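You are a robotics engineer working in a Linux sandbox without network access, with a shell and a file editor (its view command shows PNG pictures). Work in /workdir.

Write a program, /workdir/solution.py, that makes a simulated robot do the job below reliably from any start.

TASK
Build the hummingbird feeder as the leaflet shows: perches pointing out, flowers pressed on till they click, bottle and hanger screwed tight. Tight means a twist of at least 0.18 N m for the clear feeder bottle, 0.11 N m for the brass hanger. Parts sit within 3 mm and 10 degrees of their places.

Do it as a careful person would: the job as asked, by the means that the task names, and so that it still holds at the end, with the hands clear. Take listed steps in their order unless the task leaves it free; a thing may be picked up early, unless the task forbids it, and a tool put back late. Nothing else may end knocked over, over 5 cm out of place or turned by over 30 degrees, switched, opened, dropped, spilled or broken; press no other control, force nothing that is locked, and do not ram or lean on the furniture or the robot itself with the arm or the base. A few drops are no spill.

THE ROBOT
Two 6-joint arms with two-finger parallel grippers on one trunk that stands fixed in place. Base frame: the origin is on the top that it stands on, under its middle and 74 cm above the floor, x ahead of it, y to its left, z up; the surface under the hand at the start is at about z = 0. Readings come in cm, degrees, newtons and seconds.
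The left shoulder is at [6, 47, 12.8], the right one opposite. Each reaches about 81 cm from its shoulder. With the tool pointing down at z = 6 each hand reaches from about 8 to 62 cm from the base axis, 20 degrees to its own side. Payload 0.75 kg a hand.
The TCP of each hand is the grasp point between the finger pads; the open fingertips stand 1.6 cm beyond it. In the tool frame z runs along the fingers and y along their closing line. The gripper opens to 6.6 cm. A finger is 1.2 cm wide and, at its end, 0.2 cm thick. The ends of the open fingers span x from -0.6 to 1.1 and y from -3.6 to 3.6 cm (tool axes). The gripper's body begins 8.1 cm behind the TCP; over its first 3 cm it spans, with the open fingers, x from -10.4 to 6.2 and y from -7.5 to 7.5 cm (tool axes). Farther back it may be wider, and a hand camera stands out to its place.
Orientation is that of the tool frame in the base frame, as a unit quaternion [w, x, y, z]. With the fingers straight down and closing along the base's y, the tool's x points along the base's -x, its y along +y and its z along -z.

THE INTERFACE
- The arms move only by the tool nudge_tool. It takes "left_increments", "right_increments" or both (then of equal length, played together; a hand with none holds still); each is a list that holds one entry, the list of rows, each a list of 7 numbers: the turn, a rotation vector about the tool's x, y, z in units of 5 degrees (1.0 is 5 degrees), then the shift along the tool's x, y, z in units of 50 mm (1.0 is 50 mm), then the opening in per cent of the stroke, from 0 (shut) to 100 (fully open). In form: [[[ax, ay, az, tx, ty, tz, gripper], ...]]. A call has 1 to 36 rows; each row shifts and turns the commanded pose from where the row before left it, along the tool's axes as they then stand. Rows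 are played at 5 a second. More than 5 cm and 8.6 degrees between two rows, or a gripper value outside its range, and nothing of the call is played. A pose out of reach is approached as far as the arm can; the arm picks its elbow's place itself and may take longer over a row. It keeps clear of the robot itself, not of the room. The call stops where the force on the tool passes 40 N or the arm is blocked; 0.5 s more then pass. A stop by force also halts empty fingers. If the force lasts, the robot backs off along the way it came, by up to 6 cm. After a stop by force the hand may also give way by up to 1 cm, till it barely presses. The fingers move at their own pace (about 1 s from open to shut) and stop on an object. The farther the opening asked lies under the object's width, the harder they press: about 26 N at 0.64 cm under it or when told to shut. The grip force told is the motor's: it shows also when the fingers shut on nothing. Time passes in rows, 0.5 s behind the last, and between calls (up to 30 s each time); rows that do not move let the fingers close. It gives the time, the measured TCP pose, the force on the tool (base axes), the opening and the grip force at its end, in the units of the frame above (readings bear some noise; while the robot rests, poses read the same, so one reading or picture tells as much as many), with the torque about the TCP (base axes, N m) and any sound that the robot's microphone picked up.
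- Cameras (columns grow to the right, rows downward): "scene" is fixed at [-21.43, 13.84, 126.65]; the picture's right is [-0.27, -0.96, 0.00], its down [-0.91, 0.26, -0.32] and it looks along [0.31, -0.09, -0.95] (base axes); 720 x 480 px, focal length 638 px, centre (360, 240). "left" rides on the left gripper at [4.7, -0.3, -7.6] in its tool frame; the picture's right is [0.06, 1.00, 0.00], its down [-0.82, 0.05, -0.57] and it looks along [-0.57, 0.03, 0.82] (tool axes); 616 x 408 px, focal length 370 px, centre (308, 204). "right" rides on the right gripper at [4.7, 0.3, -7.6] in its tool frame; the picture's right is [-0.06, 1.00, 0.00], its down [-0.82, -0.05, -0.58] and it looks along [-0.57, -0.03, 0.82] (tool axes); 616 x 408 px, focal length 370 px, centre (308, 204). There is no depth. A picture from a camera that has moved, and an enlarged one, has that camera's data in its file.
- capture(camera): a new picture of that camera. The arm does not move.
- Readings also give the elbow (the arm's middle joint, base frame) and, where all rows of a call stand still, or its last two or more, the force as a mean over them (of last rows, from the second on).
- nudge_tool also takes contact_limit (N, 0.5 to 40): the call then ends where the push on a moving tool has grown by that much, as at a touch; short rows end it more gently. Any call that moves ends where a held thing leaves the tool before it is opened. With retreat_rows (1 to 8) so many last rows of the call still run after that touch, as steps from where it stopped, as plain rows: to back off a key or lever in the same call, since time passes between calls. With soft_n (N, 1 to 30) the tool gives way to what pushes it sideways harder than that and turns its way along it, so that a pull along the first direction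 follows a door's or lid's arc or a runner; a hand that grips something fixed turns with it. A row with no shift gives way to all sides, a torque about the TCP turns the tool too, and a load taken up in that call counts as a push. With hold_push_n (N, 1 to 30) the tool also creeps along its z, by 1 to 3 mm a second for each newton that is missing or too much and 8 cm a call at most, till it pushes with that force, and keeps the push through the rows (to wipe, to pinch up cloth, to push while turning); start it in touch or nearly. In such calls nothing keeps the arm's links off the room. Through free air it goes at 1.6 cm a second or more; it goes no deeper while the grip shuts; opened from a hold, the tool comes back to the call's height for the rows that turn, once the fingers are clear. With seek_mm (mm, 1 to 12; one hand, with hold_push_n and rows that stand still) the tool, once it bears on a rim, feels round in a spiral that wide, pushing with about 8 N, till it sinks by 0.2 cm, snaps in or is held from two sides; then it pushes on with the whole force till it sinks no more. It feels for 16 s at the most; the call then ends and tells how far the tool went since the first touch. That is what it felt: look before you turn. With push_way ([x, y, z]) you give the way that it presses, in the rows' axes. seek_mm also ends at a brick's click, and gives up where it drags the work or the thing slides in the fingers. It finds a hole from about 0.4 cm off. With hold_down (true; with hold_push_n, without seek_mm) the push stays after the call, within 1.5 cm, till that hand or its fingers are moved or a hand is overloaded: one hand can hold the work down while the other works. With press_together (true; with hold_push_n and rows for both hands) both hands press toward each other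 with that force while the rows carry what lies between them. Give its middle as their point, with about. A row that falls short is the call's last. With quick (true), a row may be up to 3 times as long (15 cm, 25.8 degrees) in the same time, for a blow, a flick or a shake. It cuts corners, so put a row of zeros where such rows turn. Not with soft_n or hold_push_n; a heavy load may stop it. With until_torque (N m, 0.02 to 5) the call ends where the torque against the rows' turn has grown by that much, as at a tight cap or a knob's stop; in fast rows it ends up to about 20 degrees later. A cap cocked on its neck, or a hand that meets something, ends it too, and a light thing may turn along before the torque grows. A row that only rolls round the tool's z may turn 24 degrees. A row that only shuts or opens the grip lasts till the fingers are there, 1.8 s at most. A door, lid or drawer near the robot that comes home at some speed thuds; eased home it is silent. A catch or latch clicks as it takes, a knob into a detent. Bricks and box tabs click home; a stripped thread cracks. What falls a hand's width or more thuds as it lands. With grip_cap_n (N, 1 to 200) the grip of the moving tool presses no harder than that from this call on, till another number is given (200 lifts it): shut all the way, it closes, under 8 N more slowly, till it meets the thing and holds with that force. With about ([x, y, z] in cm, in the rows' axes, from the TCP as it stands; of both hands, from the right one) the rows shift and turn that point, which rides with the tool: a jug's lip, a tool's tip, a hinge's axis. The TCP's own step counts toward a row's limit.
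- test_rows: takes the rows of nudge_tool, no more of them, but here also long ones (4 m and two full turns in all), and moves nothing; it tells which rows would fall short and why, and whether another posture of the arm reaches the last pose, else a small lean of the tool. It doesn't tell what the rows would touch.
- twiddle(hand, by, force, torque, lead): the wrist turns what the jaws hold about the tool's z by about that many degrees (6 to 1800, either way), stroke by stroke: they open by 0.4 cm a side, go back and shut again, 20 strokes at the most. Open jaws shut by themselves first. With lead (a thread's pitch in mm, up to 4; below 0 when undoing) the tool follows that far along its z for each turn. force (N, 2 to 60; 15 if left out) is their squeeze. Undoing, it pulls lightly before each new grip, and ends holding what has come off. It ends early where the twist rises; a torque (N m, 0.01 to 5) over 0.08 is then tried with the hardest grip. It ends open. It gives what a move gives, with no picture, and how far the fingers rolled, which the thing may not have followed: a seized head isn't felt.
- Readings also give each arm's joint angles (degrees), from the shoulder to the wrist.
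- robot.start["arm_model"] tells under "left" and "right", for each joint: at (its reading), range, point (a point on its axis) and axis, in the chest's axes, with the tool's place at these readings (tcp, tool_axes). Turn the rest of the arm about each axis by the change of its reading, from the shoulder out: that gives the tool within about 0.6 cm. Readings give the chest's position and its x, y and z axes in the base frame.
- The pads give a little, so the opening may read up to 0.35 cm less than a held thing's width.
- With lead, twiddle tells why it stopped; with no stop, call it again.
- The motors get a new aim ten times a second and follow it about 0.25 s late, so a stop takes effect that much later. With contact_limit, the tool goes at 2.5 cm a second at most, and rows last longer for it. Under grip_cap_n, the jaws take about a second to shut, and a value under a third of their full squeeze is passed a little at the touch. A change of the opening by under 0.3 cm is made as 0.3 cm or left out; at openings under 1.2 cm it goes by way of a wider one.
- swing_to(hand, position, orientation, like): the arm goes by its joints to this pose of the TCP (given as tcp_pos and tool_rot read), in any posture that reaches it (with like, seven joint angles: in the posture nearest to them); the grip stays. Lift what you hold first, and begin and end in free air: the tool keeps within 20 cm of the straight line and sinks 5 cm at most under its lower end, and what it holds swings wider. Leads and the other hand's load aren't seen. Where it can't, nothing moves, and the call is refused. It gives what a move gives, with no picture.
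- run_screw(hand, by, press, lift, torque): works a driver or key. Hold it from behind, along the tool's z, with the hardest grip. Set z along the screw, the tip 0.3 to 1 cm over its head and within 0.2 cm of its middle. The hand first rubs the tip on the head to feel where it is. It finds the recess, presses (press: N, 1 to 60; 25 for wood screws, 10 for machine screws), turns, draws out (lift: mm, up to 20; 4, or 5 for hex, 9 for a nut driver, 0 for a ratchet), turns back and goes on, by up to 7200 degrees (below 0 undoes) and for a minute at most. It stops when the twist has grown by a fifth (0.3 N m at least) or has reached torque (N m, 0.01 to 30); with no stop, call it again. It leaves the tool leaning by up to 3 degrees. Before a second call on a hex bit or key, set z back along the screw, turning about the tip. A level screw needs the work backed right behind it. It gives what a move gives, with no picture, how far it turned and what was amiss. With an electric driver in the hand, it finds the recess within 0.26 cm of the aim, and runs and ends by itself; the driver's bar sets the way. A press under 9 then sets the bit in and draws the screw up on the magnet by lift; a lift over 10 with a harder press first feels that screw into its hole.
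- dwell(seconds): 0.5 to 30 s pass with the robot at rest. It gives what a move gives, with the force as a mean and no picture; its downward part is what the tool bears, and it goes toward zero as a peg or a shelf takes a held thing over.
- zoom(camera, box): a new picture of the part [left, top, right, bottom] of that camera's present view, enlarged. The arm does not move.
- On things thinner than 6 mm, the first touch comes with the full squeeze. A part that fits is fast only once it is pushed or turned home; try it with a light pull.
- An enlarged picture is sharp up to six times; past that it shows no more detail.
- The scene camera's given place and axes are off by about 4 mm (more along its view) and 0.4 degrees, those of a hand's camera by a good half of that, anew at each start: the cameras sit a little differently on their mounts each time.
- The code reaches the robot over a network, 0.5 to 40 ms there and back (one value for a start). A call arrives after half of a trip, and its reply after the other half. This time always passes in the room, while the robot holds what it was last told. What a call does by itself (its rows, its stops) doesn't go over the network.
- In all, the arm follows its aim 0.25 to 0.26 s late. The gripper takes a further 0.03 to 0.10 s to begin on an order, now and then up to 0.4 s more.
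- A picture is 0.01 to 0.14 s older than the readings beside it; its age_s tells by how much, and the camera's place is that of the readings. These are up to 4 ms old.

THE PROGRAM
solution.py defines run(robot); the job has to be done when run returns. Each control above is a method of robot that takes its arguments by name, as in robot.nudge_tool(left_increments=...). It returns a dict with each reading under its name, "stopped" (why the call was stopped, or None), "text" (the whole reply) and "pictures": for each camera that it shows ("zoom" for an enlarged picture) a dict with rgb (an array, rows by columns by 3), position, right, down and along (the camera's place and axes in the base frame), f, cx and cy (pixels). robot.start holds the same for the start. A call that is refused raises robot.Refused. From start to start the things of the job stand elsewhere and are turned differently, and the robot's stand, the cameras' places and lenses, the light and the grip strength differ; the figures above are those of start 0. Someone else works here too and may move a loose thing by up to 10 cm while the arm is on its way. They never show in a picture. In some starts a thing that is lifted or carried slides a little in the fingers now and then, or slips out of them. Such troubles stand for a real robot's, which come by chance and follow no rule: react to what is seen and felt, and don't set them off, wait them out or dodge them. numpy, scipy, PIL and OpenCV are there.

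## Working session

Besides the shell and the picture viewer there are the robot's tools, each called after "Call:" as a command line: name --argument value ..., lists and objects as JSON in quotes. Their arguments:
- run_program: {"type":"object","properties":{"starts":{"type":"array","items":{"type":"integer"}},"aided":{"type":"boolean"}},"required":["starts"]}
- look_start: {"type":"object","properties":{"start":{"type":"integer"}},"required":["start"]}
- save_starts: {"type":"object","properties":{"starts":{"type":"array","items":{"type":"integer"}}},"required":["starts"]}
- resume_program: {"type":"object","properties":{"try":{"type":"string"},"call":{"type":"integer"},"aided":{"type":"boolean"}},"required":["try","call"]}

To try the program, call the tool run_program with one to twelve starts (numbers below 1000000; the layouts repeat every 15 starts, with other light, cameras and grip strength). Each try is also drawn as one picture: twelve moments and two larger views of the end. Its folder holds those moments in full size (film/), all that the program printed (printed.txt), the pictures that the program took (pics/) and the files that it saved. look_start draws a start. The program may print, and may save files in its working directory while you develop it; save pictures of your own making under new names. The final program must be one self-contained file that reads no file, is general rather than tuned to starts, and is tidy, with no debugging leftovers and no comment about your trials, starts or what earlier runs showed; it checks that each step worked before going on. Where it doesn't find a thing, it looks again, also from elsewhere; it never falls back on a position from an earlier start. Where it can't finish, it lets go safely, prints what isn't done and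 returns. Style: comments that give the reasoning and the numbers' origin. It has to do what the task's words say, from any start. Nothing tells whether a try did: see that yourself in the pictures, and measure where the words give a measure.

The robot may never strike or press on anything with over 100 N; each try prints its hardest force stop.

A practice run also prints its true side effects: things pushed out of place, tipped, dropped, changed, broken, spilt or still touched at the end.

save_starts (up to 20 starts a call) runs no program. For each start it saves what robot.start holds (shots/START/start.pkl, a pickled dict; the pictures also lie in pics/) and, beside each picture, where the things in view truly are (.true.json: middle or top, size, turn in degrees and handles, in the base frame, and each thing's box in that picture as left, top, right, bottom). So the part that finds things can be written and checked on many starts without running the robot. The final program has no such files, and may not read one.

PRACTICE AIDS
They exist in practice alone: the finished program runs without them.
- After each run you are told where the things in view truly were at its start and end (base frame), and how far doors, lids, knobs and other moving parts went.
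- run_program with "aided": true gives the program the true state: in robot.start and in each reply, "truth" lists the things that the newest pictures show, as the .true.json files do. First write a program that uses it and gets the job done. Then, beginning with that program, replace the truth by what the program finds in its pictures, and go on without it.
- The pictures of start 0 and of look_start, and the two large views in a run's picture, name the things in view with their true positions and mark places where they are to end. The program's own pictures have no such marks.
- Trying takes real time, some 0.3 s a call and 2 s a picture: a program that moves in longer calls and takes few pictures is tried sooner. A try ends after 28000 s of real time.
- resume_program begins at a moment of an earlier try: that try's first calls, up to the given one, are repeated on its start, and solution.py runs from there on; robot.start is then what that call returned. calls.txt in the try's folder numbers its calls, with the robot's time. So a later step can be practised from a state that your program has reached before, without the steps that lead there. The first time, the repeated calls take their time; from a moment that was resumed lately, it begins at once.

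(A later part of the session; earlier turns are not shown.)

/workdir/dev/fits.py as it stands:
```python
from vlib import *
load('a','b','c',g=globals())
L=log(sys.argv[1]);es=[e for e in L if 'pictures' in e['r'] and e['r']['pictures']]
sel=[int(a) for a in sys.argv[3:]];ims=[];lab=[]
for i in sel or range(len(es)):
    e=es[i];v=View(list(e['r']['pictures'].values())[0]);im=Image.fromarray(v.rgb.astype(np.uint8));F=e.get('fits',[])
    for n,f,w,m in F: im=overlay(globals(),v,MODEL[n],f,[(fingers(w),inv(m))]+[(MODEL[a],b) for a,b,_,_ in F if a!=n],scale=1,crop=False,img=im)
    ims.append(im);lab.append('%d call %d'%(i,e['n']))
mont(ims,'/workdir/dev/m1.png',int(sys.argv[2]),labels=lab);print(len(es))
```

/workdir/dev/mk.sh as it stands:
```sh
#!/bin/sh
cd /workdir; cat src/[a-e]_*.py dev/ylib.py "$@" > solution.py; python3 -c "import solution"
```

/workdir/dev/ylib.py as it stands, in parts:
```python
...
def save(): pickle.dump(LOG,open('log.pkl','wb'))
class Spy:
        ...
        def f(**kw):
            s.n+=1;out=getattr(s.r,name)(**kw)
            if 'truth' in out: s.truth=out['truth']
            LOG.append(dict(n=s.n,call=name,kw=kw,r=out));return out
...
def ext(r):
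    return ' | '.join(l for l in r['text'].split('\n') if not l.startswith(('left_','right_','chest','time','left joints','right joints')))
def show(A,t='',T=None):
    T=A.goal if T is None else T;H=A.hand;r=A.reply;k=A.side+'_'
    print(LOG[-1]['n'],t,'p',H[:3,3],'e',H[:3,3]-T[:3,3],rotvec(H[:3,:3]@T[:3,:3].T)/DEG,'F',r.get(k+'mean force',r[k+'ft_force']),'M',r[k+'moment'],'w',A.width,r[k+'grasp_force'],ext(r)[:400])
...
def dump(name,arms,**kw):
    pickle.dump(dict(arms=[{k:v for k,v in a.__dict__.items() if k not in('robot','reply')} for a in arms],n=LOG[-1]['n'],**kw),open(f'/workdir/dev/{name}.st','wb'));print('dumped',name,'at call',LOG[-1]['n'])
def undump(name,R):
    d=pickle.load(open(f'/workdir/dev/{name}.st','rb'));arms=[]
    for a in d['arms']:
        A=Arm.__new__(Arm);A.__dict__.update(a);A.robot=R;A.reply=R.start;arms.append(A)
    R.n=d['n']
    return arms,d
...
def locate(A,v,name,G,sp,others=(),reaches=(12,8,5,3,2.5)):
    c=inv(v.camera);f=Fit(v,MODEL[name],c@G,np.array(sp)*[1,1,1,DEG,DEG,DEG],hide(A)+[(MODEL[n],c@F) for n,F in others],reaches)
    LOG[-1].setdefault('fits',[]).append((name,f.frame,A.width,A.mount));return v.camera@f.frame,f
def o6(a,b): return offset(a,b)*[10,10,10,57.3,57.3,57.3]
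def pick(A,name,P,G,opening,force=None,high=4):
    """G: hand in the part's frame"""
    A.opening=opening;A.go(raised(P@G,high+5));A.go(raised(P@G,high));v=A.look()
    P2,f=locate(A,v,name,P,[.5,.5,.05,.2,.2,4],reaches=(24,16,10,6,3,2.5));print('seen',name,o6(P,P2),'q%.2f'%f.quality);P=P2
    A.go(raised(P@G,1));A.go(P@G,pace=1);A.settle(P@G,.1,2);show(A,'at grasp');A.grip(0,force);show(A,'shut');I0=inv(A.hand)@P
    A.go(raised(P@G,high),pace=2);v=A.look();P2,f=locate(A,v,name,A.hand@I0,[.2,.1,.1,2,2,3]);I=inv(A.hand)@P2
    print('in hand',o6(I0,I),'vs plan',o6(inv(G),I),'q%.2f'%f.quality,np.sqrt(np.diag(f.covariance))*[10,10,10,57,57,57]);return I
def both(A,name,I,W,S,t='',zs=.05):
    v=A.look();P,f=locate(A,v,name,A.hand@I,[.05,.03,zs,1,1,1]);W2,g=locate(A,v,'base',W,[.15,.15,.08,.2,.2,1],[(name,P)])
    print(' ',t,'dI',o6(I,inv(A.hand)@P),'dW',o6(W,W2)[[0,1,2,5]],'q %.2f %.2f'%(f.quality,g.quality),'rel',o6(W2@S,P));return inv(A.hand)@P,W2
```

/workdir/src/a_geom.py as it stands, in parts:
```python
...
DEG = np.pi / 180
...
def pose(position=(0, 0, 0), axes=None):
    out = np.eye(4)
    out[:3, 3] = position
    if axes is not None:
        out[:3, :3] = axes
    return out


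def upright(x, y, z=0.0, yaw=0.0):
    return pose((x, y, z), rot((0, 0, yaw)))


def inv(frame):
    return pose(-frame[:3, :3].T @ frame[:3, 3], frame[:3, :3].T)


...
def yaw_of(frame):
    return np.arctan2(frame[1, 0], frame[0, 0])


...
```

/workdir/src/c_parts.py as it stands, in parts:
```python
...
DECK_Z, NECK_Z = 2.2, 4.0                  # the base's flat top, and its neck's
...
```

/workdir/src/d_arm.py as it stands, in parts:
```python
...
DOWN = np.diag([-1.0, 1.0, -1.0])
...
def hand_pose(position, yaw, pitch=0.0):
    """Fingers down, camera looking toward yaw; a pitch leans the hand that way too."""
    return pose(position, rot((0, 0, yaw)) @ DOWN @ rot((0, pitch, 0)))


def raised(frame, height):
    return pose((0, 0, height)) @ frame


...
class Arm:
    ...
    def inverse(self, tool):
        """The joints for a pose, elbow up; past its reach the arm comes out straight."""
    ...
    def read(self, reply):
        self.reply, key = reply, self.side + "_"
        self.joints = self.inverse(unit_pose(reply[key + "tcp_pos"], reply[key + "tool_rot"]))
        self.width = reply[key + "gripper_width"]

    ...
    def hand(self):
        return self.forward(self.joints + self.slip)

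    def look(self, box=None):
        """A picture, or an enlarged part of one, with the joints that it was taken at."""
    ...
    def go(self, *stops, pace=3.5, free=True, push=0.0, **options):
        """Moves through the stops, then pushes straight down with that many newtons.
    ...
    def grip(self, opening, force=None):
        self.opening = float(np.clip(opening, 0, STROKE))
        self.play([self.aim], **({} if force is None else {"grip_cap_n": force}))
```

Call:
resume_program --try "009_start0" --call 61

```text
start 0: the program ran to its end; ended at 159 s after 52 calls; force stops 0; side effects: none; picture: runs/011_start0/film.png
truly, at the start (base frame, cm): feeder base middle [17.6, 4.3, 2.0], turned -81.0 degrees; green perch middle [18.2, 21.4, 0.8], turned -127.0 degrees; green perch middle [20.5, 30.3, 0.8], turned -82.0 degrees; green perch middle [19.7, 37.2, 0.8], turned -117.0 degrees; green perch middle [25.6, 22.0, 0.8], turned -97.0 degrees; green perch middle [27.3, 30.9, 0.8], turned -88.0 degrees; black gasket middle [4.1, -14.1, 2.0], turned -96.0 degrees; red ant guard cup middle [17.8, -24.1, 1.0], turned -79.0 degrees; yellow flower middle [4.1, 16.2, 0.8], turned -125.0 degrees; yellow flower middle [10.9, 30.8, 0.8], turned -80.0 degrees; yellow flower middle [-2.5, 32.1, 0.8], turned -96.0 degrees; yellow flower middle [3.9, 21.7, 0.8], turned -123.0 degrees; yellow flower middle [1.5, 27.5, 0.8], turned -105.0 degrees; clear feeder bottle middle [19.0, -15.3, 7.1], turned -120.0 degrees; brass hanger middle [5.0, -30.2, 2.1], turned -73.0 degrees; leaflet middle [43.6, 15.5, 13.3], turned -85.0 degrees
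truly, at the end (base frame, cm): feeder base middle [17.5, 4.5, 2.0], turned -81.0 degrees; green perch middle [18.2, 21.4, 0.8], turned -127.0 degrees; green perch middle [20.5, 30.3, 0.8], turned -82.0 degrees; green perch middle [19.7, 37.2, 0.8], turned -117.0 degrees; green perch middle [25.7, 0.7, 1.6], turned -27.0 degrees; black gasket middle [4.1, -14.1, 2.0], turned -96.0 degrees; red ant guard cup middle [17.8, -24.1, 1.0], turned -79.0 degrees; yellow flower middle [4.1, 16.2, 0.8], turned -125.0 degrees; yellow flower middle [22.1, 2.5, 3.0], turned -27.0 degrees; yellow flower middle [-2.5, 32.1, 0.8], turned -96.0 degrees; yellow flower middle [3.9, 21.7, 0.8], turned -123.0 degrees; yellow flower middle [1.5, 27.5, 0.8], turned -105.0 degrees; clear feeder bottle middle [19.0, -15.3, 7.1], turned -120.0 degrees; brass hanger middle [5.0, -30.2, 2.1], turned -73.0 degrees; leaflet middle [43.6, 15.5, 13.3], turned -85.0 degrees; gasket rest middle [4.1, -14.1, 0.9], turned -96.0 degrees
M [0.16, 0.15, 0.0] w 1.52 16.4 
78 seat 4 p [24.63  0.8   3.14] e [0.07 0.   0.18] [-0.09 -0.05 -0.2 ] F [-0.04, 0.27, -4.35] M [-0.08, 0.02, 0.04] w 1.52 16.6 
79 seat 8 p [24.68  0.57  3.18] e [ 0.12 -0.22  0.22] [-0.67 -0.5  -0.06] F [2.68, -5.69, -0.39] M [0.16, 0.19, 0.0] w 1.52 16.0 
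80 seat 14 p [24.65  0.71  2.81] e [ 0.09 -0.09 -0.15] [ 0.11 -0.22  0.03] F [-1.71, 2.87, 9.58] M [-0.07, 0.09, 0.01] w 1.52 16.7 
  seated dI [0.09 0.01 0.01 0.1  0.45 0.23] dW [ 0.47 -0.11  0.8  -0.14] q 0.62 0.87 rel [  1.09   0.54 -16.74   0.14   0.2    0.47]
perch [  0.67   0.47 -16.32  -0.25   3.57   0.78] 0.7454773265970305
seen flower [-0.5   4.03  0.03 -0.   -0.01 -0.75] q0.74
92 at grasp p [11.36 30.68  2.23] e [ 0.04 -0.04  0.  ] [ 0.25 -0.03  0.39] F [0.3, -1.4, 4.6] M [0.16, 0.17, 0.1] w 4.4 0.0 
93 shut p [11.42 30.76  2.13] e [ 0.1   0.04 -0.09] [0.33 0.05 0.39] F [-0.04, -1.39, 4.98] M [0.18, 0.09, -0.06] w 2.45 17.9 
in hand [ 0.68  0.62 -0.2  -0.52 -0.32 -0.85] vs plan [ 1.03 -0.39  0.68 -0.52 -0.65 -1.24] q0.60 [0.25 0.37 0.53 1.42 0.87 0.97]
dumped s3 at call 97
  hover dI [-0.05  0.04  0.12 -0.04 -0.02  0.04] dW [-0.43  0.26 -0.12  0.27] q 0.69 0.89 rel [ 0.14 -0.51  6.38 -0.32 -0.2  -0.28]
100 half p [22.01  2.12  5.11] e [-0.04 -0.03  0.24] [-0.21 -0.14  0.12] F [-1.2, 3.4, 7.7] M [0.2, -0.01, -0.05] w 2.45 18.1 
  half dI [-0.1  -0.01  0.45  0.05 -0.04  0.16] dW [ 0.2  -0.06  0.23 -0.02] q 0.64 0.84 rel [-0.38  0.14 -2.31 -0.18 -0.2   0.35]
102 seat 0 p [22.05  2.15  4.44] e [0.   0.03 0.09] [-0.2  -0.19  0.3 ] F [-3.1, 5.9, 5.6] M [-0.13, -0.07, 0.02] w 2.45 17.6 
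103 seat 4 p [22.07  2.02  4.42] e [ 0.02 -0.1   0.07] [-0.18 -0.08  0.2 ] F [-1.93, 3.15, 6.59] M [0.04, 0.02, 0.01] w 2.45 18.0 
104 seat 8 p [22.07  2.05  4.39] e [ 0.02 -0.07  0.04] [-0.24 -0.29  0.07] F [1.25, -4.28, 13.93] M [-0.31, 0.01, 0.06] w 2.45 18.0 
105 seat 12 p [22.05  2.11  4.31] e [-0.   -0.01 -0.04] [-0.14 -0.32 -0.05] F [-1.4, 0.96, 12.78] M [-0.37, 0.04, 0.13] w 2.45 17.7 heard: snap
106 seat 16 p [22.06  2.1   4.3 ] e [ 0.01 -0.02 -0.05] [ 0.17 -0.38 -0.33] F [-4.0, 6.44, 14.51] M [0.14, 0.23, 0.04] w 2.45 17.3 
107 seat 20 p [22.08  2.1   4.14] e [ 0.03 -0.02 -0.21] [ 0.03 -0.46 -0.44] F [1.07, -5.74, 19.5] M [0.11, 0.18, 0.03] w 2.45 17.5 
  seated dI [-0.02 -0.01  1.69 -0.04 -0.08  0.16] dW [-0.26  0.49 -0.1  -0.22] q 0.62 0.81 rel [  0.09  -0.03 -10.16   0.18  -0.54  -0.05]
flower [-0.28 -0.11 -8.88  0.07 -0.21  0.08] 0.7491740933685976
dumped s4 at call 113
```

```bash
cd /workdir; head -16 runs/011_start0/printed.txt | cut -c1-250; cd dev; python3 fits.py 011 3 1 3 7 8 9 10 11 12 13
```

```text
  hover dI [ 0.07  0.02 -0.02 -0.05  0.47  0.14] dW [ 0.83 -0.7   0.31 -0.26] q 0.54 0.97 rel [2.72 1.65 5.48 0.01 0.82 0.23]
65 down (0.2, 0) p [25.31  0.39  4.19] e [ 0.35 -0.12  0.57] [-0.55  0.03  0.13] F [4.8, -8.4, 13.7] M [0.19, 0.26, 0.0] w 1.52 17.1 
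  post dI [-0.42  0.21 -3.07 -0.68  0.52 -0.27] dW [-0.17  0.1   0.03 -0.06] q 0.48 0.95 rel [ 4.84  0.87 -3.5  -1.26  0.23 -0.15]
  hover dI [-0.2   0.02 -0.07 -0.16  0.21 -0.24] dW [-0.23 -0.29  0.06  0.33] q 0.43 0.96 rel [ 0.9   1.96  7.11 -0.56  0.05 -0.59]
70 down (0, 0.3) p [24.98  0.83  4.27] e [ 0.05 -0.06  0.32] [-0.32 -0.26 -0.05] F [1.6, -3.1, 11.2] M [0.08, 0.21, 0.01] w 1.52 16.7 
  post dI [-0.03 -0.01  0.07  0.01  0.14  0.07] dW [ 0.08 -0.3   0.05 -0.01] q 0.47 0.95 rel [ 0.69  2.95 -2.85 -0.2  -0.15  0.05]
  hover dI [ 0.07 -0.01  0.07 -0.06  0.33 -0.03] dW [-0.37  0.1  -0.09  0.  ] q 0.46 0.94 rel [ 1.29 -0.62  6.38 -0.16  0.05 -0.15]
75 down (0, 0) p [24.79  0.68  3.92] e [ 0.03  0.02 -0.02] [-0.   -0.07 -0.04] F [1.3, -3.4, 3.4] M [0.14, 0.15, -0.03] w 1.52 16.8 
  post dI [ 0.66 -0.02  0.59  0.15  3.12  0.09] dW [-0.17 -0.48 -0.84  0.12] q 0.54 0.92 rel [ 1.08  0.53 -4.83  0.23  2.98 -0.02]
77 seat 0 p [24.66  0.9   2.97] e [0.1  0.1  0.01] [ 0.12 -0.22  0.25] F [7.8, -16.1, -2.7] M [0.16, 0.15, 0.0] w 1.52 16.4 
78 seat 4 p [24.63  0.8   3.14] e [0.07 0.   0.18] [-0.09 -0.05 -0.2 ] F [-0.04, 0.27, -4.35] M [-0.08, 0.02, 0.04] w 1.52 16.6 
79 seat 8 p [24.68  0.57  3.18] e [ 0.12 -0.22  0.22] [-0.67 -0.5  -0.06] F [2.68, -5.69, -0.39] M [0.16, 0.19, 0.0] w 1.52 16.0 
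80 seat 14 p [24.65  0.71  2.81] e [ 0.09 -0.09 -0.15] [ 0.11 -0.22  0.03] F [-1.71, 2.87, 9.58] M [-0.07, 0.09, 0.01] w 1.52 16.7 
  seated dI [0.09 0.01 0.01 0.1  0.45 0.23] dW [ 0.47 -0.11  0.8  -0.14] q 0.62 0.87 rel [  1.09   0.54 -16.74   0.14   0.2    0.47]
perch [  0.67   0.47 -16.32  -0.25   3.57   0.78] 0.7454773265970305
seen flower [-0.5   4.03  0.03 -0.   -0.01 -0.75] q0.74
14
```

View /workdir/dev/m1.png

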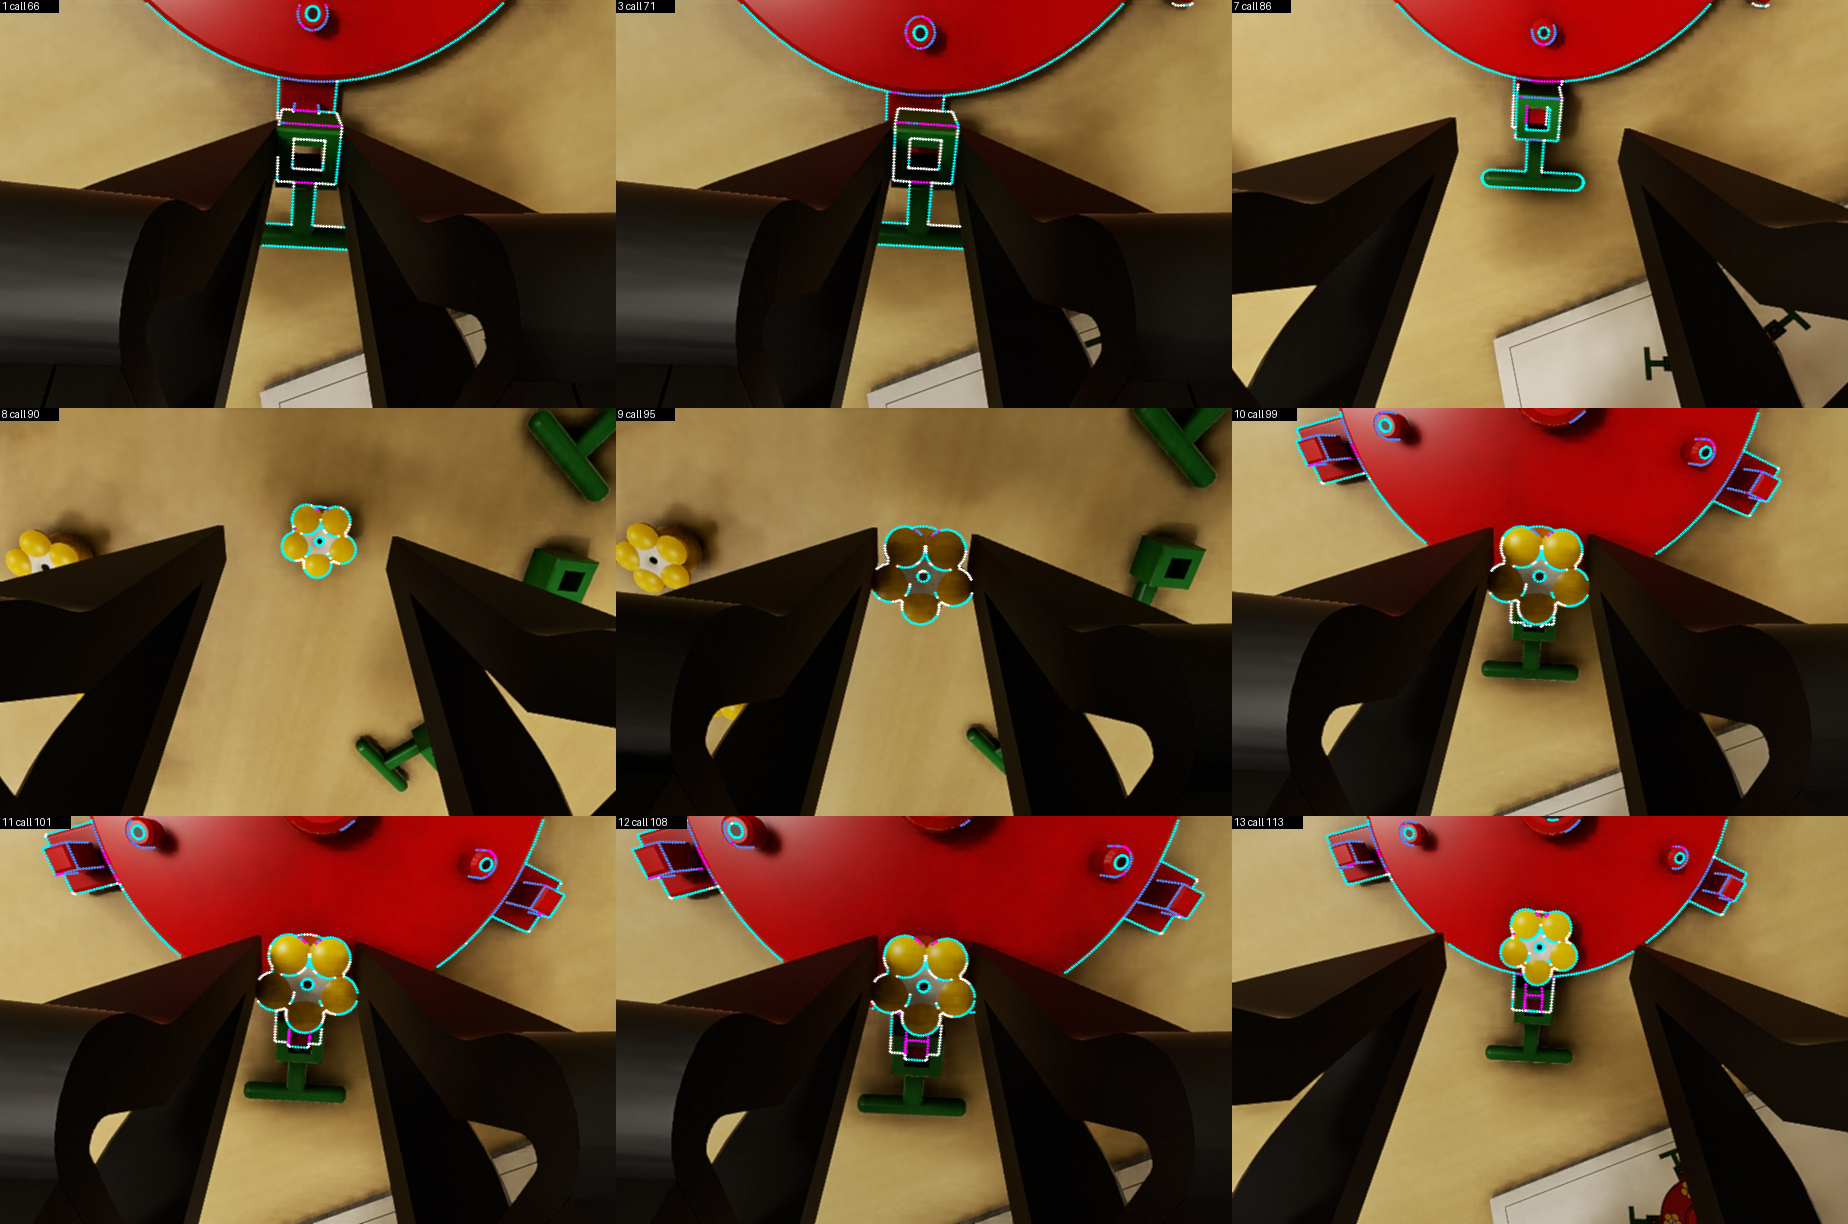

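```bash
cd /workdir
sed -i "s/mont(ims,'\/workdir\/dev\/m1.png',int(sys.argv\[2\]),labels=lab)/mont(ims,'\/workdir\/dev\/m1.png',int(sys.argv[2]),min(616,1260\/\/int(sys.argv[2])),labels=lab)/" dev/fits.py
cat > dev/y5.py <<'E'
def run(robot):
    R=Spy(robot);(L,A),d=undump('s4',R);W=d['W'];A.lag[:,1]=np.array([0.12, 0.7, 0.38, 0.17, 0.2, 0.2])*DEG
    try:
        L.go(raised(L.hand,6));L.go(hand_pose((22,25,20),-1),hand_pose((34,47,22),0))
        P=upright(4.1,-14.1,1.8,-96*DEG);G=hand_pose((.3,0,1.62-.15),np.pi,0)
        A.go(hand_pose((10,-28,14),1.5));I=pick(A,'gasket',P,G,5.4,3);S=pose((0,0,NECK_Z))
        A.go(raised(A.hand,3));S=upright(0,0,NECK_Z,yaw_of(P)-yaw_of(W));A.go(raised(W@S@inv(I),3));
        A.go(raised(W@S@inv(I),.8),pace=1);I,W=both(A,'gasket',I,W,S,'hover');T=raised(W@S@inv(I),-1.6);A.go(T,pace=.3,free=False);show(A,'down');I,W=both(A,'gasket',I,W,S,'down',.3)
        A.grip(5,200);A.go(raised(T,4),pace=1.5);v=A.look();W,g=locate(A,v,'base',W,[.15,.15,.08,.2,.2,1]);P,f=locate(A,v,'gasket',raised(W@S,-1.8),[.2,.2,.3,2,2,3]);print('gasket',o6(W@S,P),f.quality)
        A.go(raised(A.hand,12));P=upright(19,-15.3,0,yaw_of(A.hand@pose(axes=DOWN)));G=hand_pose((.3,0,1.62+8.8),0,0)
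        A.opening=6.6;A.go(raised(P@G,7));v=A.look();P,f=locate(A,v,'bottle',P,[.5,.5,.05,.2,.2,.01],reaches=(24,16,10,6,3,2.5));print(P[:3,3],f.quality)
        A.go(P@G,pace=1);show(A,'at');A.grip(0,200);show(A,'shut');I=inv(A.hand)@P;A.go(raised(A.hand,7),pace=2);v=A.look();P,f=locate(A,v,'bottle',A.hand@I,[.2,.2,.1,2,2,.01]);print(o6(I,inv(A.hand)@P),f.quality);I=inv(A.hand)@P
        S=upright(0,0,NECK_Z,yaw_of(P)-yaw_of(W));A.go(raised(W@S@inv(I),2.5));A.go(raised(W@S@inv(I),.8),pace=1);I,W=both(A,'bottle',I,W,S,'hover');dump('s5',[L,A],W=W,I=I,S=S)
        for h in (-.3,-.6,-.9): A.go(raised(W@S@inv(I),h),pace=.3,free=False);show(A,'down %.1f'%h)
        I,W=both(A,'bottle',I,W,S,'down')
        for k in range(3):
            r=R.twiddle(hand='right',by=720,force=20,torque=.25,lead=3);A.read(r);show(A,'twiddle');A.look()
    finally: save()
E
dev/mk.sh dev/y5.py
```

```text
(no output)
```

Call:
resume_program --try "011_start0" --call 113

```text
start 0: the program ran to its end; ended at 303 s after 42 calls; force stops 0; side effects: hf bottle is still touched; picture: runs/012_start0/film.png
truly, at the start (base frame, cm): feeder base middle [17.6, 4.3, 2.0], turned -81.0 degrees; green perch middle [18.2, 21.4, 0.8], turned -127.0 degrees; green perch middle [20.5, 30.3, 0.8], turned -82.0 degrees; green perch middle [19.7, 37.2, 0.8], turned -117.0 degrees; green perch middle [25.6, 22.0, 0.8], turned -97.0 degrees; green perch middle [27.3, 30.9, 0.8], turned -88.0 degrees; black gasket middle [4.1, -14.1, 2.0], turned -96.0 degrees; red ant guard cup middle [17.8, -24.1, 1.0], turned -79.0 degrees; yellow flower middle [4.1, 16.2, 0.8], turned -125.0 degrees; yellow flower middle [10.9, 30.8, 0.8], turned -80.0 degrees; yellow flower middle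 [-2.5, 32.1, 0.8], turned -96.0 degrees; yellow flower middle [3.9, 21.7, 0.8], turned -123.0 degrees; yellow flower middle [1.5, 27.5, 0.8], turned -105.0 degrees; clear feeder bottle middle [19.0, -15.3, 7.1], turned -120.0 degrees; brass hanger middle [5.0, -30.2, 2.1], turned -73.0 degrees; leaflet middle [43.6, 15.5, 13.3], turned -85.0 degrees
truly, at the end (base frame, cm): feeder base middle [17.5, 5.0, 2.0], turned -122.0 degrees; green perch middle [18.2, 21.4, 0.8], turned -127.0 degrees; green perch middle [20.5, 30.3, 0.8], turned -82.0 degrees; green perch middle [19.7, 37.2, 0.8], turned -117.0 degrees; green perch middle [21.2, -3.3, 1.6], turned -68.0 degrees; green perch middle [27.3, 30.9, 0.8], turned -88.0 degrees; black gasket middle [4.1, -14.0, 2.0], turned -96.0 degrees; red ant guard cup middle [17.8, -24.1, 1.0], turned -79.0 degrees; yellow flower middle [4.1, 16.2, 0.8], turned -125.0 degrees; yellow flower middle [19.7, 0.4, 3.0], turned -68.0 degrees; yellow flower middle [-2.5, 32.1, 0.8], turned -96.0 degrees; yellow flower middle [3.9, 21.7, 0.8], turned -123.0 degrees; yellow flower middle [1.5, 27.5, 0.8], turned -105.0 degrees; clear feeder bottle middle [17.9, 4.7, 10.2], turned 37.0 degrees; brass hanger middle [5.0, -30.2, 2.1], turned -73.0 degrees; leaflet middle [43.6, 15.5, 13.3], turned -85.0 degrees
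 0.12] F [-0.2, 1.9, 15.9] M [-0.38, -0.06, -0.07] w 5.39 0.1 
124 shut p [  3.65 -14.11   3.47] e [-0.07  0.17  0.23] [0.71 0.1  0.28] F [-0.2, 1.56, 14.87] M [-0.37, 0.0, -0.01] w 5.18 1.7 
in hand [-0.06 -0.12  0.    0.03 -0.01  0.02] vs plan [ 1.75  0.84 -2.27  0.2  -0.7  -0.27] q0.01 [0.49 0.39 0.99 1.98 1.99 2.97]
  hover dI [ 0.  0.  0. -0.  0.  0.] dW [-0.43  0.39 -0.31  0.2 ] q 0.00 0.67 rel [ 1.22  0.1   6.73  0.28 -0.13 -0.56]
131 down p [17.74  4.71  5.64] e [-0.05  0.37  1.53] [ 1.47 -0.37 -0.29] F [-0.4, 2.8, 21.3] M [-0.55, 0.13, -0.03] w 0.0 6.7 
  down dI [-0. -0.  0.  0.  0.  0.] dW [-5.7  -0.65 -0.42  0.23] q 0.00 0.66 rel [ 1.35 -1.02 -0.14  0.18  1.62 -0.43]
gasket [  1.71  -0.03 -20.29  -0.03  -0.21  -0.08] 0.033922502589162545
[ 18.69 -15.53  -0.01] 0.9505605907790482
139 at p [ 18.83 -15.25  10.33] e [ 0.11 -0.02 -0.08] [-0.46  0.3  -0.35] F [0.8, 0.6, 4.1] M [-0.22, 0.16, -0.03] w 6.57 0.1 
140 shut p [ 18.81 -15.23  10.28] e [ 0.09 -0.   -0.14] [-0.3   0.29 -0.43] F [1.22, 1.7, 7.07] M [-0.41, 0.07, -0.04] w 5.49 26.2 
[ 0.18  0.55  0.37  0.98  0.27 -0.  ] 0.5869638067845357
  hover dI [-0.03 -0.03 -0.06 -0.02  0.04 -0.04] dW [0.34 0.42 0.07 0.11] q 0.70 0.70 rel [-0.95  2.17  4.05  0.17  0.54 -0.21]
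dumped s5 at call 145
146 down -0.3 p [17.98  5.19 13.81] e [-0.04 -0.04 -0.16] [-0.18 -0.02 -0.31] F [4.3, 23.2, 2.9] M [-0.25, 0.09, -0.03] w 5.49 25.7 
147 down -0.6 p [18.01  5.18 13.54] e [-0.01 -0.05 -0.13] [-0.18 -0.02 -0.32] F [4.3, 22.7, 2.6] M [-0.29, 0.13, -0.05] w 5.49 25.8 
148 down -0.9 p [18.    5.14 13.55] e [-0.02 -0.09  0.18] [ 0.22 -0.13 -0.17] F [4.6, 21.5, 5.8] M [-0.35, 0.32, -0.01] w 5.49 25.7 
  down dI [-0.1  -0.04 -0.02 -0.02  0.09 -0.04] dW [ 0.11 -0.37  0.27  0.23] q 0.71 0.69 rel [-0.29  0.22 -7.65 -0.02 -0.22 -0.45]
150 twiddle p [18.03  4.61 18.28] e [ 0.01 -0.62  4.91] [ -3.37  -1.84 179.93] F [0.0, -2.9, -4.8] M [0.29, 0.02, 0.01] w 6.57 0.1 stopped: the force on the tool changed by as much as was asked; the commanded pose is now the measured one | fingers rolled: 160.0 | strokes: 2
152 twiddle p [18.02  4.57 18.13] e [ 0.01 -0.66  4.75] [   2.39    1.73 -170.76] F [0.0, 1.7, 0.0] M [0.2, 0.09, 0.07] w 0.65 22.6 fingers rolled: 15.0 | strokes: 3 | stopped: the arm has no room for the strokes
154 twiddle p [17.94  4.4  18.52] e [-0.07 -0.83  5.15] [   2.14    0.91 -160.66] F [1.7, 8.5, 3.4] M [-0.3, 0.21, 0.06] w 0.65 20.5 fingers rolled: 32.0 | strokes: 3 | stopped: the arm has no room for the strokes
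```

```bash
cd /workdir; head -12 runs/012_start0/printed.txt | cut -c1-250; cd dev; python3 fits.py 012 3
```

```text
seen gasket [-0.85 -3.58 -0.3   0.   -0.02  0.2 ] q0.85
123 at grasp p [  3.73 -14.21   3.46] e [0.   0.07 0.22] [0.46 0.04 0.12] F [-0.2, 1.9, 15.9] M [-0.38, -0.06, -0.07] w 5.39 0.1 
124 shut p [  3.65 -14.11   3.47] e [-0.07  0.17  0.23] [0.71 0.1  0.28] F [-0.2, 1.56, 14.87] M [-0.37, 0.0, -0.01] w 5.18 1.7 
in hand [-0.06 -0.12  0.    0.03 -0.01  0.02] vs plan [ 1.75  0.84 -2.27  0.2  -0.7  -0.27] q0.01 [0.49 0.39 0.99 1.98 1.99 2.97]
  hover dI [ 0.  0.  0. -0.  0.  0.] dW [-0.43  0.39 -0.31  0.2 ] q 0.00 0.67 rel [ 1.22  0.1   6.73  0.28 -0.13 -0.56]
131 down p [17.74  4.71  5.64] e [-0.05  0.37  1.53] [ 1.47 -0.37 -0.29] F [-0.4, 2.8, 21.3] M [-0.55, 0.13, -0.03] w 0.0 6.7 
  down dI [-0. -0.  0.  0.  0.  0.] dW [-5.7  -0.65 -0.42  0.23] q 0.00 0.66 rel [ 1.35 -1.02 -0.14  0.18  1.62 -0.43]
gasket [  1.71  -0.03 -20.29  -0.03  -0.21  -0.08] 0.033922502589162545
[ 18.69 -15.53  -0.01] 0.9505605907790482
139 at p [ 18.83 -15.25  10.33] e [ 0.11 -0.02 -0.08] [-0.46  0.3  -0.35] F [0.8, 0.6, 4.1] M [-0.22, 0.16, -0.03] w 6.57 0.1 
140 shut p [ 18.81 -15.23  10.28] e [ 0.09 -0.   -0.14] [-0.3   0.29 -0.43] F [1.22, 1.7, 7.07] M [-0.41, 0.07, -0.04] w 5.49 26.2 
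[ 0.18  0.55  0.37  0.98  0.27 -0.  ] 0.5869638067845357
12
```

View /workdir/dev/m1.png

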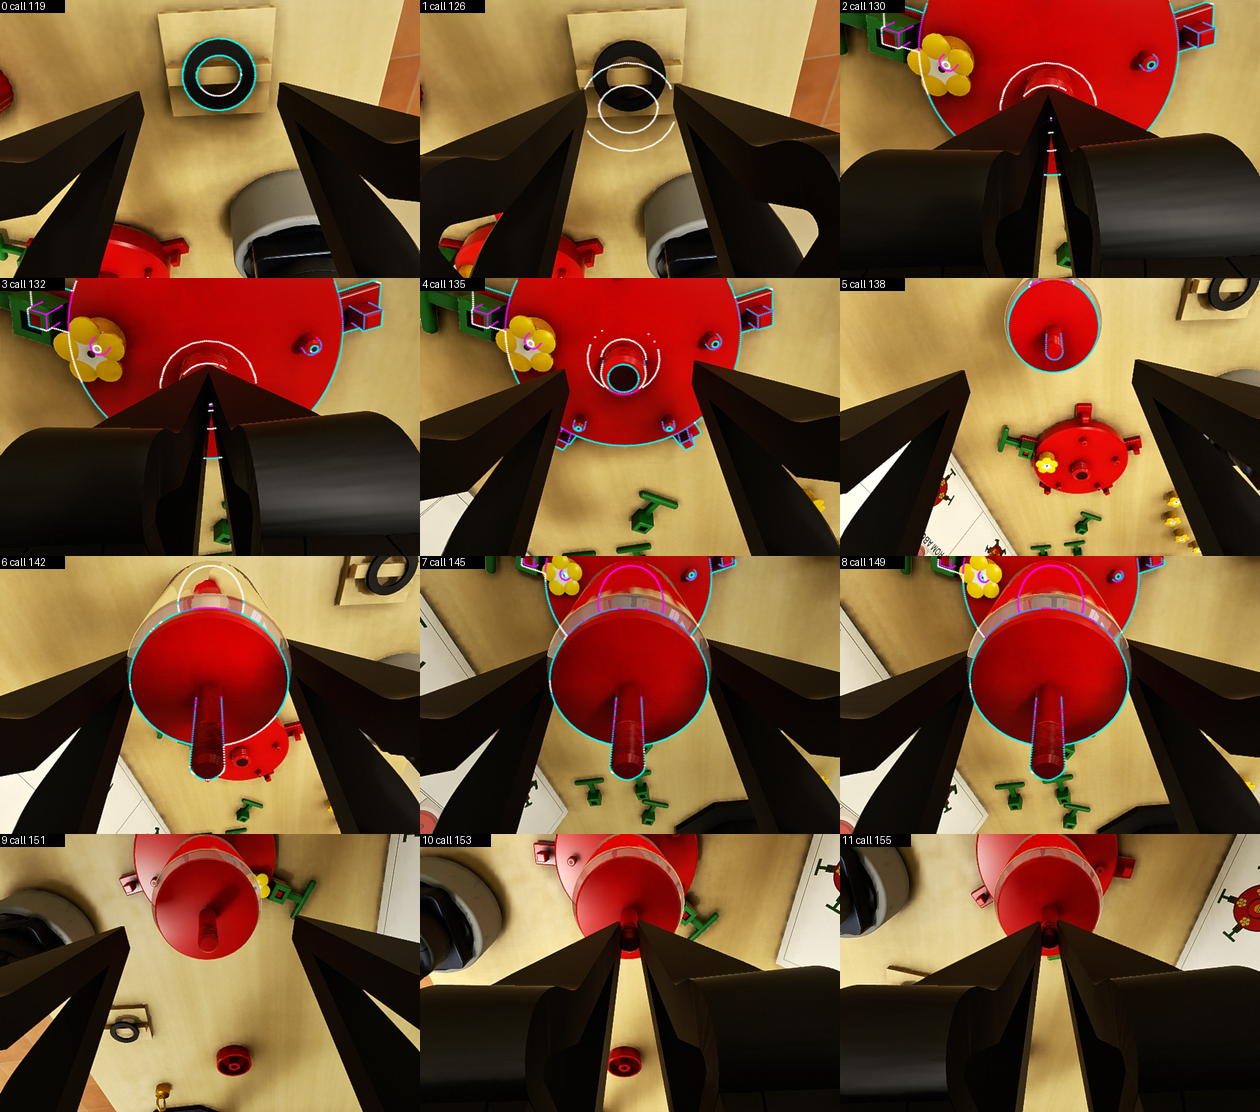

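```bash
cd /workdir; cat > dev/y6.py <<'E'
def run(robot):
    R=Spy(robot);(L,A),d=undump('s4',R);W=d['W'];A.lag[:,1]=np.array([0.12, 0.7, 0.38, 0.17, 0.2, 0.2])*DEG
    try:
        L.go(raised(L.hand,6));L.go(hand_pose((22,25,20),-1),hand_pose((34,47,22),0))
        A.go(hand_pose((24,-22,22),1.5),hand_pose((18,3,18),1.5));G=hand_pose((.3,0,1.62+2.6),1.5-yaw_of(W)+np.pi*0,0)@pose((-.6,0,0))
        A.opening=4;A.go(raised(W@G,4));v=A.look();W,g=locate(A,v,'base',W,[.5,.5,.1,.2,.2,2]);A.go(W@G,pace=1);A.grip(0);show(A,'neck')
        W2=pose((3,-5.5,0))@W;A.go(raised(W@G,.6),raised(W2@G,.6),pace=1);A.go(W2@G,pace=.5,free=False);A.grip(4);A.go(raised(W2@G,5));v=A.look();W,g=locate(A,v,'base',W2,[.5,.5,.1,.2,.2,2]);print('moved',o6(W2,W),g.quality)
        P=upright(4.1,-14.1,1.8,-6*DEG);G=hand_pose((-.3,0,1.62-.2),np.pi,0)
        A.go(raised(A.hand,6),hand_pose((9,-14,16),3));I=pick(A,'gasket',P,G,5.4,3)
        A.go(raised(A.hand,9));S=upright(0,0,NECK_Z,-1.5-yaw_of(W));A.go(raised(W@S@inv(I),10));A.go(raised(W@S@inv(I),3));
        A.go(raised(W@S@inv(I),.8),pace=1);I,W=both(A,'gasket',I,W,S,'hover');T=raised(W@S@inv(I),-1.5);A.go(T,pace=.3,free=False);show(A,'down');I,W=both(A,'gasket',I,W,S,'down',.3)
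        A.grip(5,200);A.go(raised(T,4),pace=1.5);v=A.look();W,g=locate(A,v,'base',W,[.15,.15,.08,.2,.2,1]);P,f=locate(A,v,'gasket',raised(W@S,-1.8),[.2,.2,.3,2,2,3]);print('gasket',o6(W@S,P),f.quality)
        A.go(raised(A.hand,10));P=upright(19,-15.3,0,1.2+2.8);G=hand_pose((-.3,0,1.62+8.8),0,0)
        A.opening=6.6;A.go(raised(P@G,7));v=A.look();P,f=locate(A,v,'bottle',P,[.5,.5,.05,.2,.2,.01],reaches=(24,16,10,6,3,2.5));print(P[:3,3],f.quality)
        A.go(P@G,pace=1);A.grip(0,200);show(A,'shut');I=inv(A.hand)@P;A.go(raised(A.hand,7),pace=2);v=A.look();P,f=locate(A,v,'bottle',A.hand@I,[.2,.2,.1,2,2,.01]);print(o6(I,inv(A.hand)@P),f.quality);I=inv(A.hand)@P
        S=upright(0,0,NECK_Z,yaw_of(P)-yaw_of(W));A.go(raised(W@S@inv(I),2.5));A.go(raised(W@S@inv(I),.8),pace=1);I,W=both(A,'bottle',I,W,S,'hover');dump('s5',[L,A],W=W,I=I,S=S)
        B=raised(W@S,-.77);A.go(B@inv(I),pace=.3,free=False,push=8);show(A,'down');done=0
        for stroke in range(3):
            for k in range(1,9):
                done+=40;T=B@upright(0,0,0,-40*k*DEG)@inv(I);T[2,3]=A.hand[2,3]-.03
                A.go(T,pace=4,free=False,push=8);r=A.reply;M=r['right_moment'][2];lag=(A.inverse(A.aim)-A.joints)[5]/DEG
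                print(done,'z %.2f M %.2f lag %.2f'%((A.hand@I)[2,3],M,lag),r['right_ft_force'],ext(r))
                if M>.2: break
            v=A.look();W2,g=locate(A,v,'base',W,[.3,.3,.1,.2,.2,5],[('bottle',A.hand@I)]);print('base',o6(W,W2),g.quality)
            if M>.2: break
            B[2,3]=(A.hand@I)[2,3];A.go(A.goal,free=False);A.grip(6.6);A.go(B@inv(I),pace=4);A.grip(0);A.go(B@inv(I),free=False,push=8);dump('s6%d'%stroke,[L,A],W=W,I=I,S=S,B=B)
    finally: save()
E
dev/mk.sh dev/y6.py
```

```text
(no output)
```

Call:
resume_program --try "011_start0" --call 113

```text
start 0: the program ran to its end; ended at 301 s after 83 calls; force stops 0; side effects: hf bottle is still touched; picture: runs/013_start0/film.png
truly, at the start (base frame, cm): feeder base middle [17.6, 4.3, 2.0], turned -81.0 degrees; green perch middle [18.2, 21.4, 0.8], turned -127.0 degrees; green perch middle [20.5, 30.3, 0.8], turned -82.0 degrees; green perch middle [19.7, 37.2, 0.8], turned -117.0 degrees; green perch middle [25.6, 22.0, 0.8], turned -97.0 degrees; green perch middle [27.3, 30.9, 0.8], turned -88.0 degrees; black gasket middle [4.1, -14.1, 2.0], turned -96.0 degrees; red ant guard cup middle [17.8, -24.1, 1.0], turned -79.0 degrees; yellow flower middle [4.1, 16.2, 0.8], turned -125.0 degrees; yellow flower middle [10.9, 30.8, 0.8], turned -80.0 degrees; yellow flower middle [-2.5, 32.1, 0.8], turned -96.0 degrees; yellow flower middle [3.9, 21.7, 0.8], turned -123.0 degrees; yellow flower middle [1.5, 27.5, 0.8], turned -105.0 degrees; clear feeder bottle middle [19.0, -15.3, 7.1], turned -120.0 degrees; brass hanger middle [5.0, -30.2, 2.1], turned -73.0 degrees; leaflet middle [43.6, 15.5, 13.3], turned -85.0 degrees
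truly, at the end (base frame, cm): feeder base middle [20.8, -1.5, 2.0], turned 48.0 degrees; green perch middle [18.2, 21.4, 0.8], turned -127.0 degrees; green perch middle [20.5, 30.3, 0.8], turned -82.0 degrees; green perch middle [19.7, 37.2, 0.8], turned -117.0 degrees; green perch middle [18.6, 7.3, 1.6], turned 102.0 degrees; green perch middle [27.3, 30.9, 0.8], turned -88.0 degrees; red ant guard cup middle [17.8, -24.1, 1.0], turned -79.0 degrees; yellow flower middle [4.1, 16.2, 0.8], turned -125.0 degrees; yellow flower middle [19.4, 3.4, 3.0], turned 102.0 degrees; yellow flower middle [-2.5, 32.1, 0.8], turned -96.0 degrees; yellow flower middle [3.9, 21.7, 0.8], turned -123.0 degrees; yellow flower middle [1.5, 27.5, 0.8], turned -105.0 degrees; clear feeder bottle middle [20.4, -1.1, 9.7], turned 3.0 degrees; brass hanger middle [5.0, -30.2, 2.1], turned -73.0 degrees; gasket rest middle [4.1, -14.2, 0.9], turned -96.0 degrees; leaflet middle [43.6, 15.5, 13.3], turned -85.0 degrees
[0.32, -0.12, 3.37] M [-0.29, -0.11, 0.03] w 2.57 3.2 
in hand [ 1.05  1.34  0.01 -0.13  0.46 -0.24] vs plan [ 0.63  3.1   2.66  0.    0.54 -0.16] q0.19 [0.39 0.27 0.8  1.74 1.43 2.69]
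  hover dI [ 0.05  0.04  0.02 -0.01  0.13 -0.02] dW [-0.22  0.02 -0.87 -0.04] q 0.18 0.76 rel [ 0.04 -0.74  9.76 -0.22  0.52 -0.11]
142 down p [20.58 -0.66  3.86] e [0.16 0.03 0.22] [ 0.45 -0.11 -0.17] F [-0.1, 2.7, 4.9] M [-0.19, 0.04, 0.02] w 3.47 4.9 
  down dI [-0.28 -0.45  7.66 -0.18  0.15  0.03] dW [-0.06 -0.16  0.22 -0.03] q 0.31 0.77 rel [-0.49  0.9  -5.39 -0.09  0.53 -0.06]
gasket [ -0.29   0.63 -18.36  -0.02  -0.23  -0.12] 0.6881827533446215
[ 18.64 -15.54  -0.  ] 0.5357326756032912
151 shut p [ 18.84 -15.51  10.37] e [-0.   -0.2  -0.05] [ 0.17  0.07 -0.1 ] F [0.49, 1.41, 5.47] M [-0.25, 0.0, -0.04] w 5.42 25.7 
[-0.82 -0.51  0.37 -0.95  0.03 -0.  ] 0.7013473473933226
  hover dI [ 0.01 -0.04 -0.01 -0.01  0.01 -0.05] dW [ 0.4  -0.28 -0.88  0.18] q 0.65 0.70 rel [ 0.23 -0.84  5.27 -0.06 -0.22 -0.2 ]
dumped s5 at call 156
157 down p [20.53 -1.1  13.58] e [-0.1  -0.04 -0.  ] [ 0.21 -0.   -0.21] F [1.43, 4.08, -0.53] M [0.3, -0.05, 0.01] w 5.42 26.2 
40 z 3.23 M 0.07 lag -0.60 [-4.0, -11.6, 0.8] 
80 z 3.19 M 0.04 lag -0.73 [-2.7, -2.4, 3.7] 
120 z 3.13 M 0.06 lag -0.38 [0.7, 2.3, -0.1] 
160 z 3.11 M 0.06 lag -0.36 [0.6, 2.2, 1.0] 
200 z 3.05 M 0.08 lag -0.49 [-3.4, -12.1, 2.1] 
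240 z 3.03 M 0.03 lag -0.70 [3.6, 12.3, 15.0] 
280 z 2.99 M 0.06 lag -0.73 [-1.3, -8.9, 1.0] 
320 z 2.95 M 0.07 lag -0.55 [-0.8, -0.5, 3.9] 
base [-0.68 -1.28 -0.04 -0.01 -0.    2.24] 0.36476320992203354
dumped s60 at call 172
360 z 3.22 M 0.05 lag -0.56 [-0.9, -4.9, 4.5] 
400 z 3.18 M 0.06 lag -0.54 [0.3, 0.3, 9.4] 
440 z 3.14 M 0.05 lag -0.43 [3.0, 7.1, 3.2] 
480 z 3.10 M 0.05 lag -0.71 [2.6, 8.0, 3.3] 
520 z 3.06 M 0.01 lag -0.32 [2.0, 8.3, 6.4] 
560 z 3.08 M 0.06 lag -0.39 [1.3, 6.3, 3.5] 
600 z 3.00 M 0.03 lag -0.27 [-3.7, -11.4, 2.7] 
640 z 2.98 M 0.07 lag -0.45 [-2.4, -9.9, 1.6] 
base [ 1.24 -0.77 -0.09 -0.01 -0.    2.5 ] 0.33652287300266254
dumped s61 at call 187
680 z 3.01 M 0.07 lag -0.30 [-3.6, -8.7, 3.1] 
720 z 2.95 M 0.04 lag -0.36 [1.5, 6.4, 2.4] 
760 z 2.95 M 0.04 lag -0.39 [-3.8, -6.9, 0.1] 
800 z 2.90 M 0.14 lag -0.92 [3.2, 9.0, 5.4] 
840 z 2.91 M 0.13 lag -0.61 [0.6, 2.8, 2.9] 
880 z 2.89 M 0.16 lag -0.68 [-2.5, -7.8, 2.3] 
920 z 2.88 M 0.17 lag -1.05 [-3.5, -13.1, 3.7] 
960 z 2.90 M 0.23 lag -1.60 [-1.6, -7.1, 4.8] 
base [ 1.97 -3.34  0.1  -0.01 -0.   -2.22] 0.4529886600674417
```

```bash
cd /workdir; head -14 runs/013_start0/printed.txt | cut -c1-250; cd dev; python3 fits.py 013 3 2 3 4 5 6 8 9 10 11
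```

```text
120 neck p [17.84  4.85  4.01] e [-0.02  0.05 -0.19] [-0.17  0.14  0.16] F [-0.99, -3.66, 3.95] M [0.22, -0.02, -0.04] w 2.11 25.7 
moved [ 0.88 -0.97  1.03 -0.02 -0.02 -0.32] 0.8263730782213402
seen gasket [-3.81  0.91  0.02  0.    0.    0.39] q0.83
133 at grasp p [  3.47 -14.05   3.09] e [ 0.04 -0.11 -0.14] [-0.14 -0.06 -0.2 ] F [-0.6, 1.9, 4.6] M [-0.29, 0.03, -0.04] w 5.42 0.1 
134 shut p [  3.46 -14.12   2.96] e [ 0.02 -0.18 -0.27] [-0.14 -0.06 -0.08] F [0.32, -0.12, 3.37] M [-0.29, -0.11, 0.03] w 2.57 3.2 
in hand [ 1.05  1.34  0.01 -0.13  0.46 -0.24] vs plan [ 0.63  3.1   2.66  0.    0.54 -0.16] q0.19 [0.39 0.27 0.8  1.74 1.43 2.69]
  hover dI [ 0.05  0.04  0.02 -0.01  0.13 -0.02] dW [-0.22  0.02 -0.87 -0.04] q 0.18 0.76 rel [ 0.04 -0.74  9.76 -0.22  0.52 -0.11]
142 down p [20.58 -0.66  3.86] e [0.16 0.03 0.22] [ 0.45 -0.11 -0.17] F [-0.1, 2.7, 4.9] M [-0.19, 0.04, 0.02] w 3.47 4.9 
  down dI [-0.28 -0.45  7.66 -0.18  0.15  0.03] dW [-0.06 -0.16  0.22 -0.03] q 0.31 0.77 rel [-0.49  0.9  -5.39 -0.09  0.53 -0.06]
gasket [ -0.29   0.63 -18.36  -0.02  -0.23  -0.12] 0.6881827533446215
[ 18.64 -15.54  -0.  ] 0.5357326756032912
151 shut p [ 18.84 -15.51  10.37] e [-0.   -0.2  -0.05] [ 0.17  0.07 -0.1 ] F [0.49, 1.41, 5.47] M [-0.25, 0.0, -0.04] w 5.42 25.7 
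[-0.82 -0.51  0.37 -0.95  0.03 -0.  ] 0.7013473473933226
  hover dI [ 0.01 -0.04 -0.01 -0.01  0.01 -0.05] dW [ 0.4  -0.28 -0.88  0.18] q 0.65 0.70 rel [ 0.23 -0.84  5.27 -0.06 -0.22 -0.2 ]
13
```

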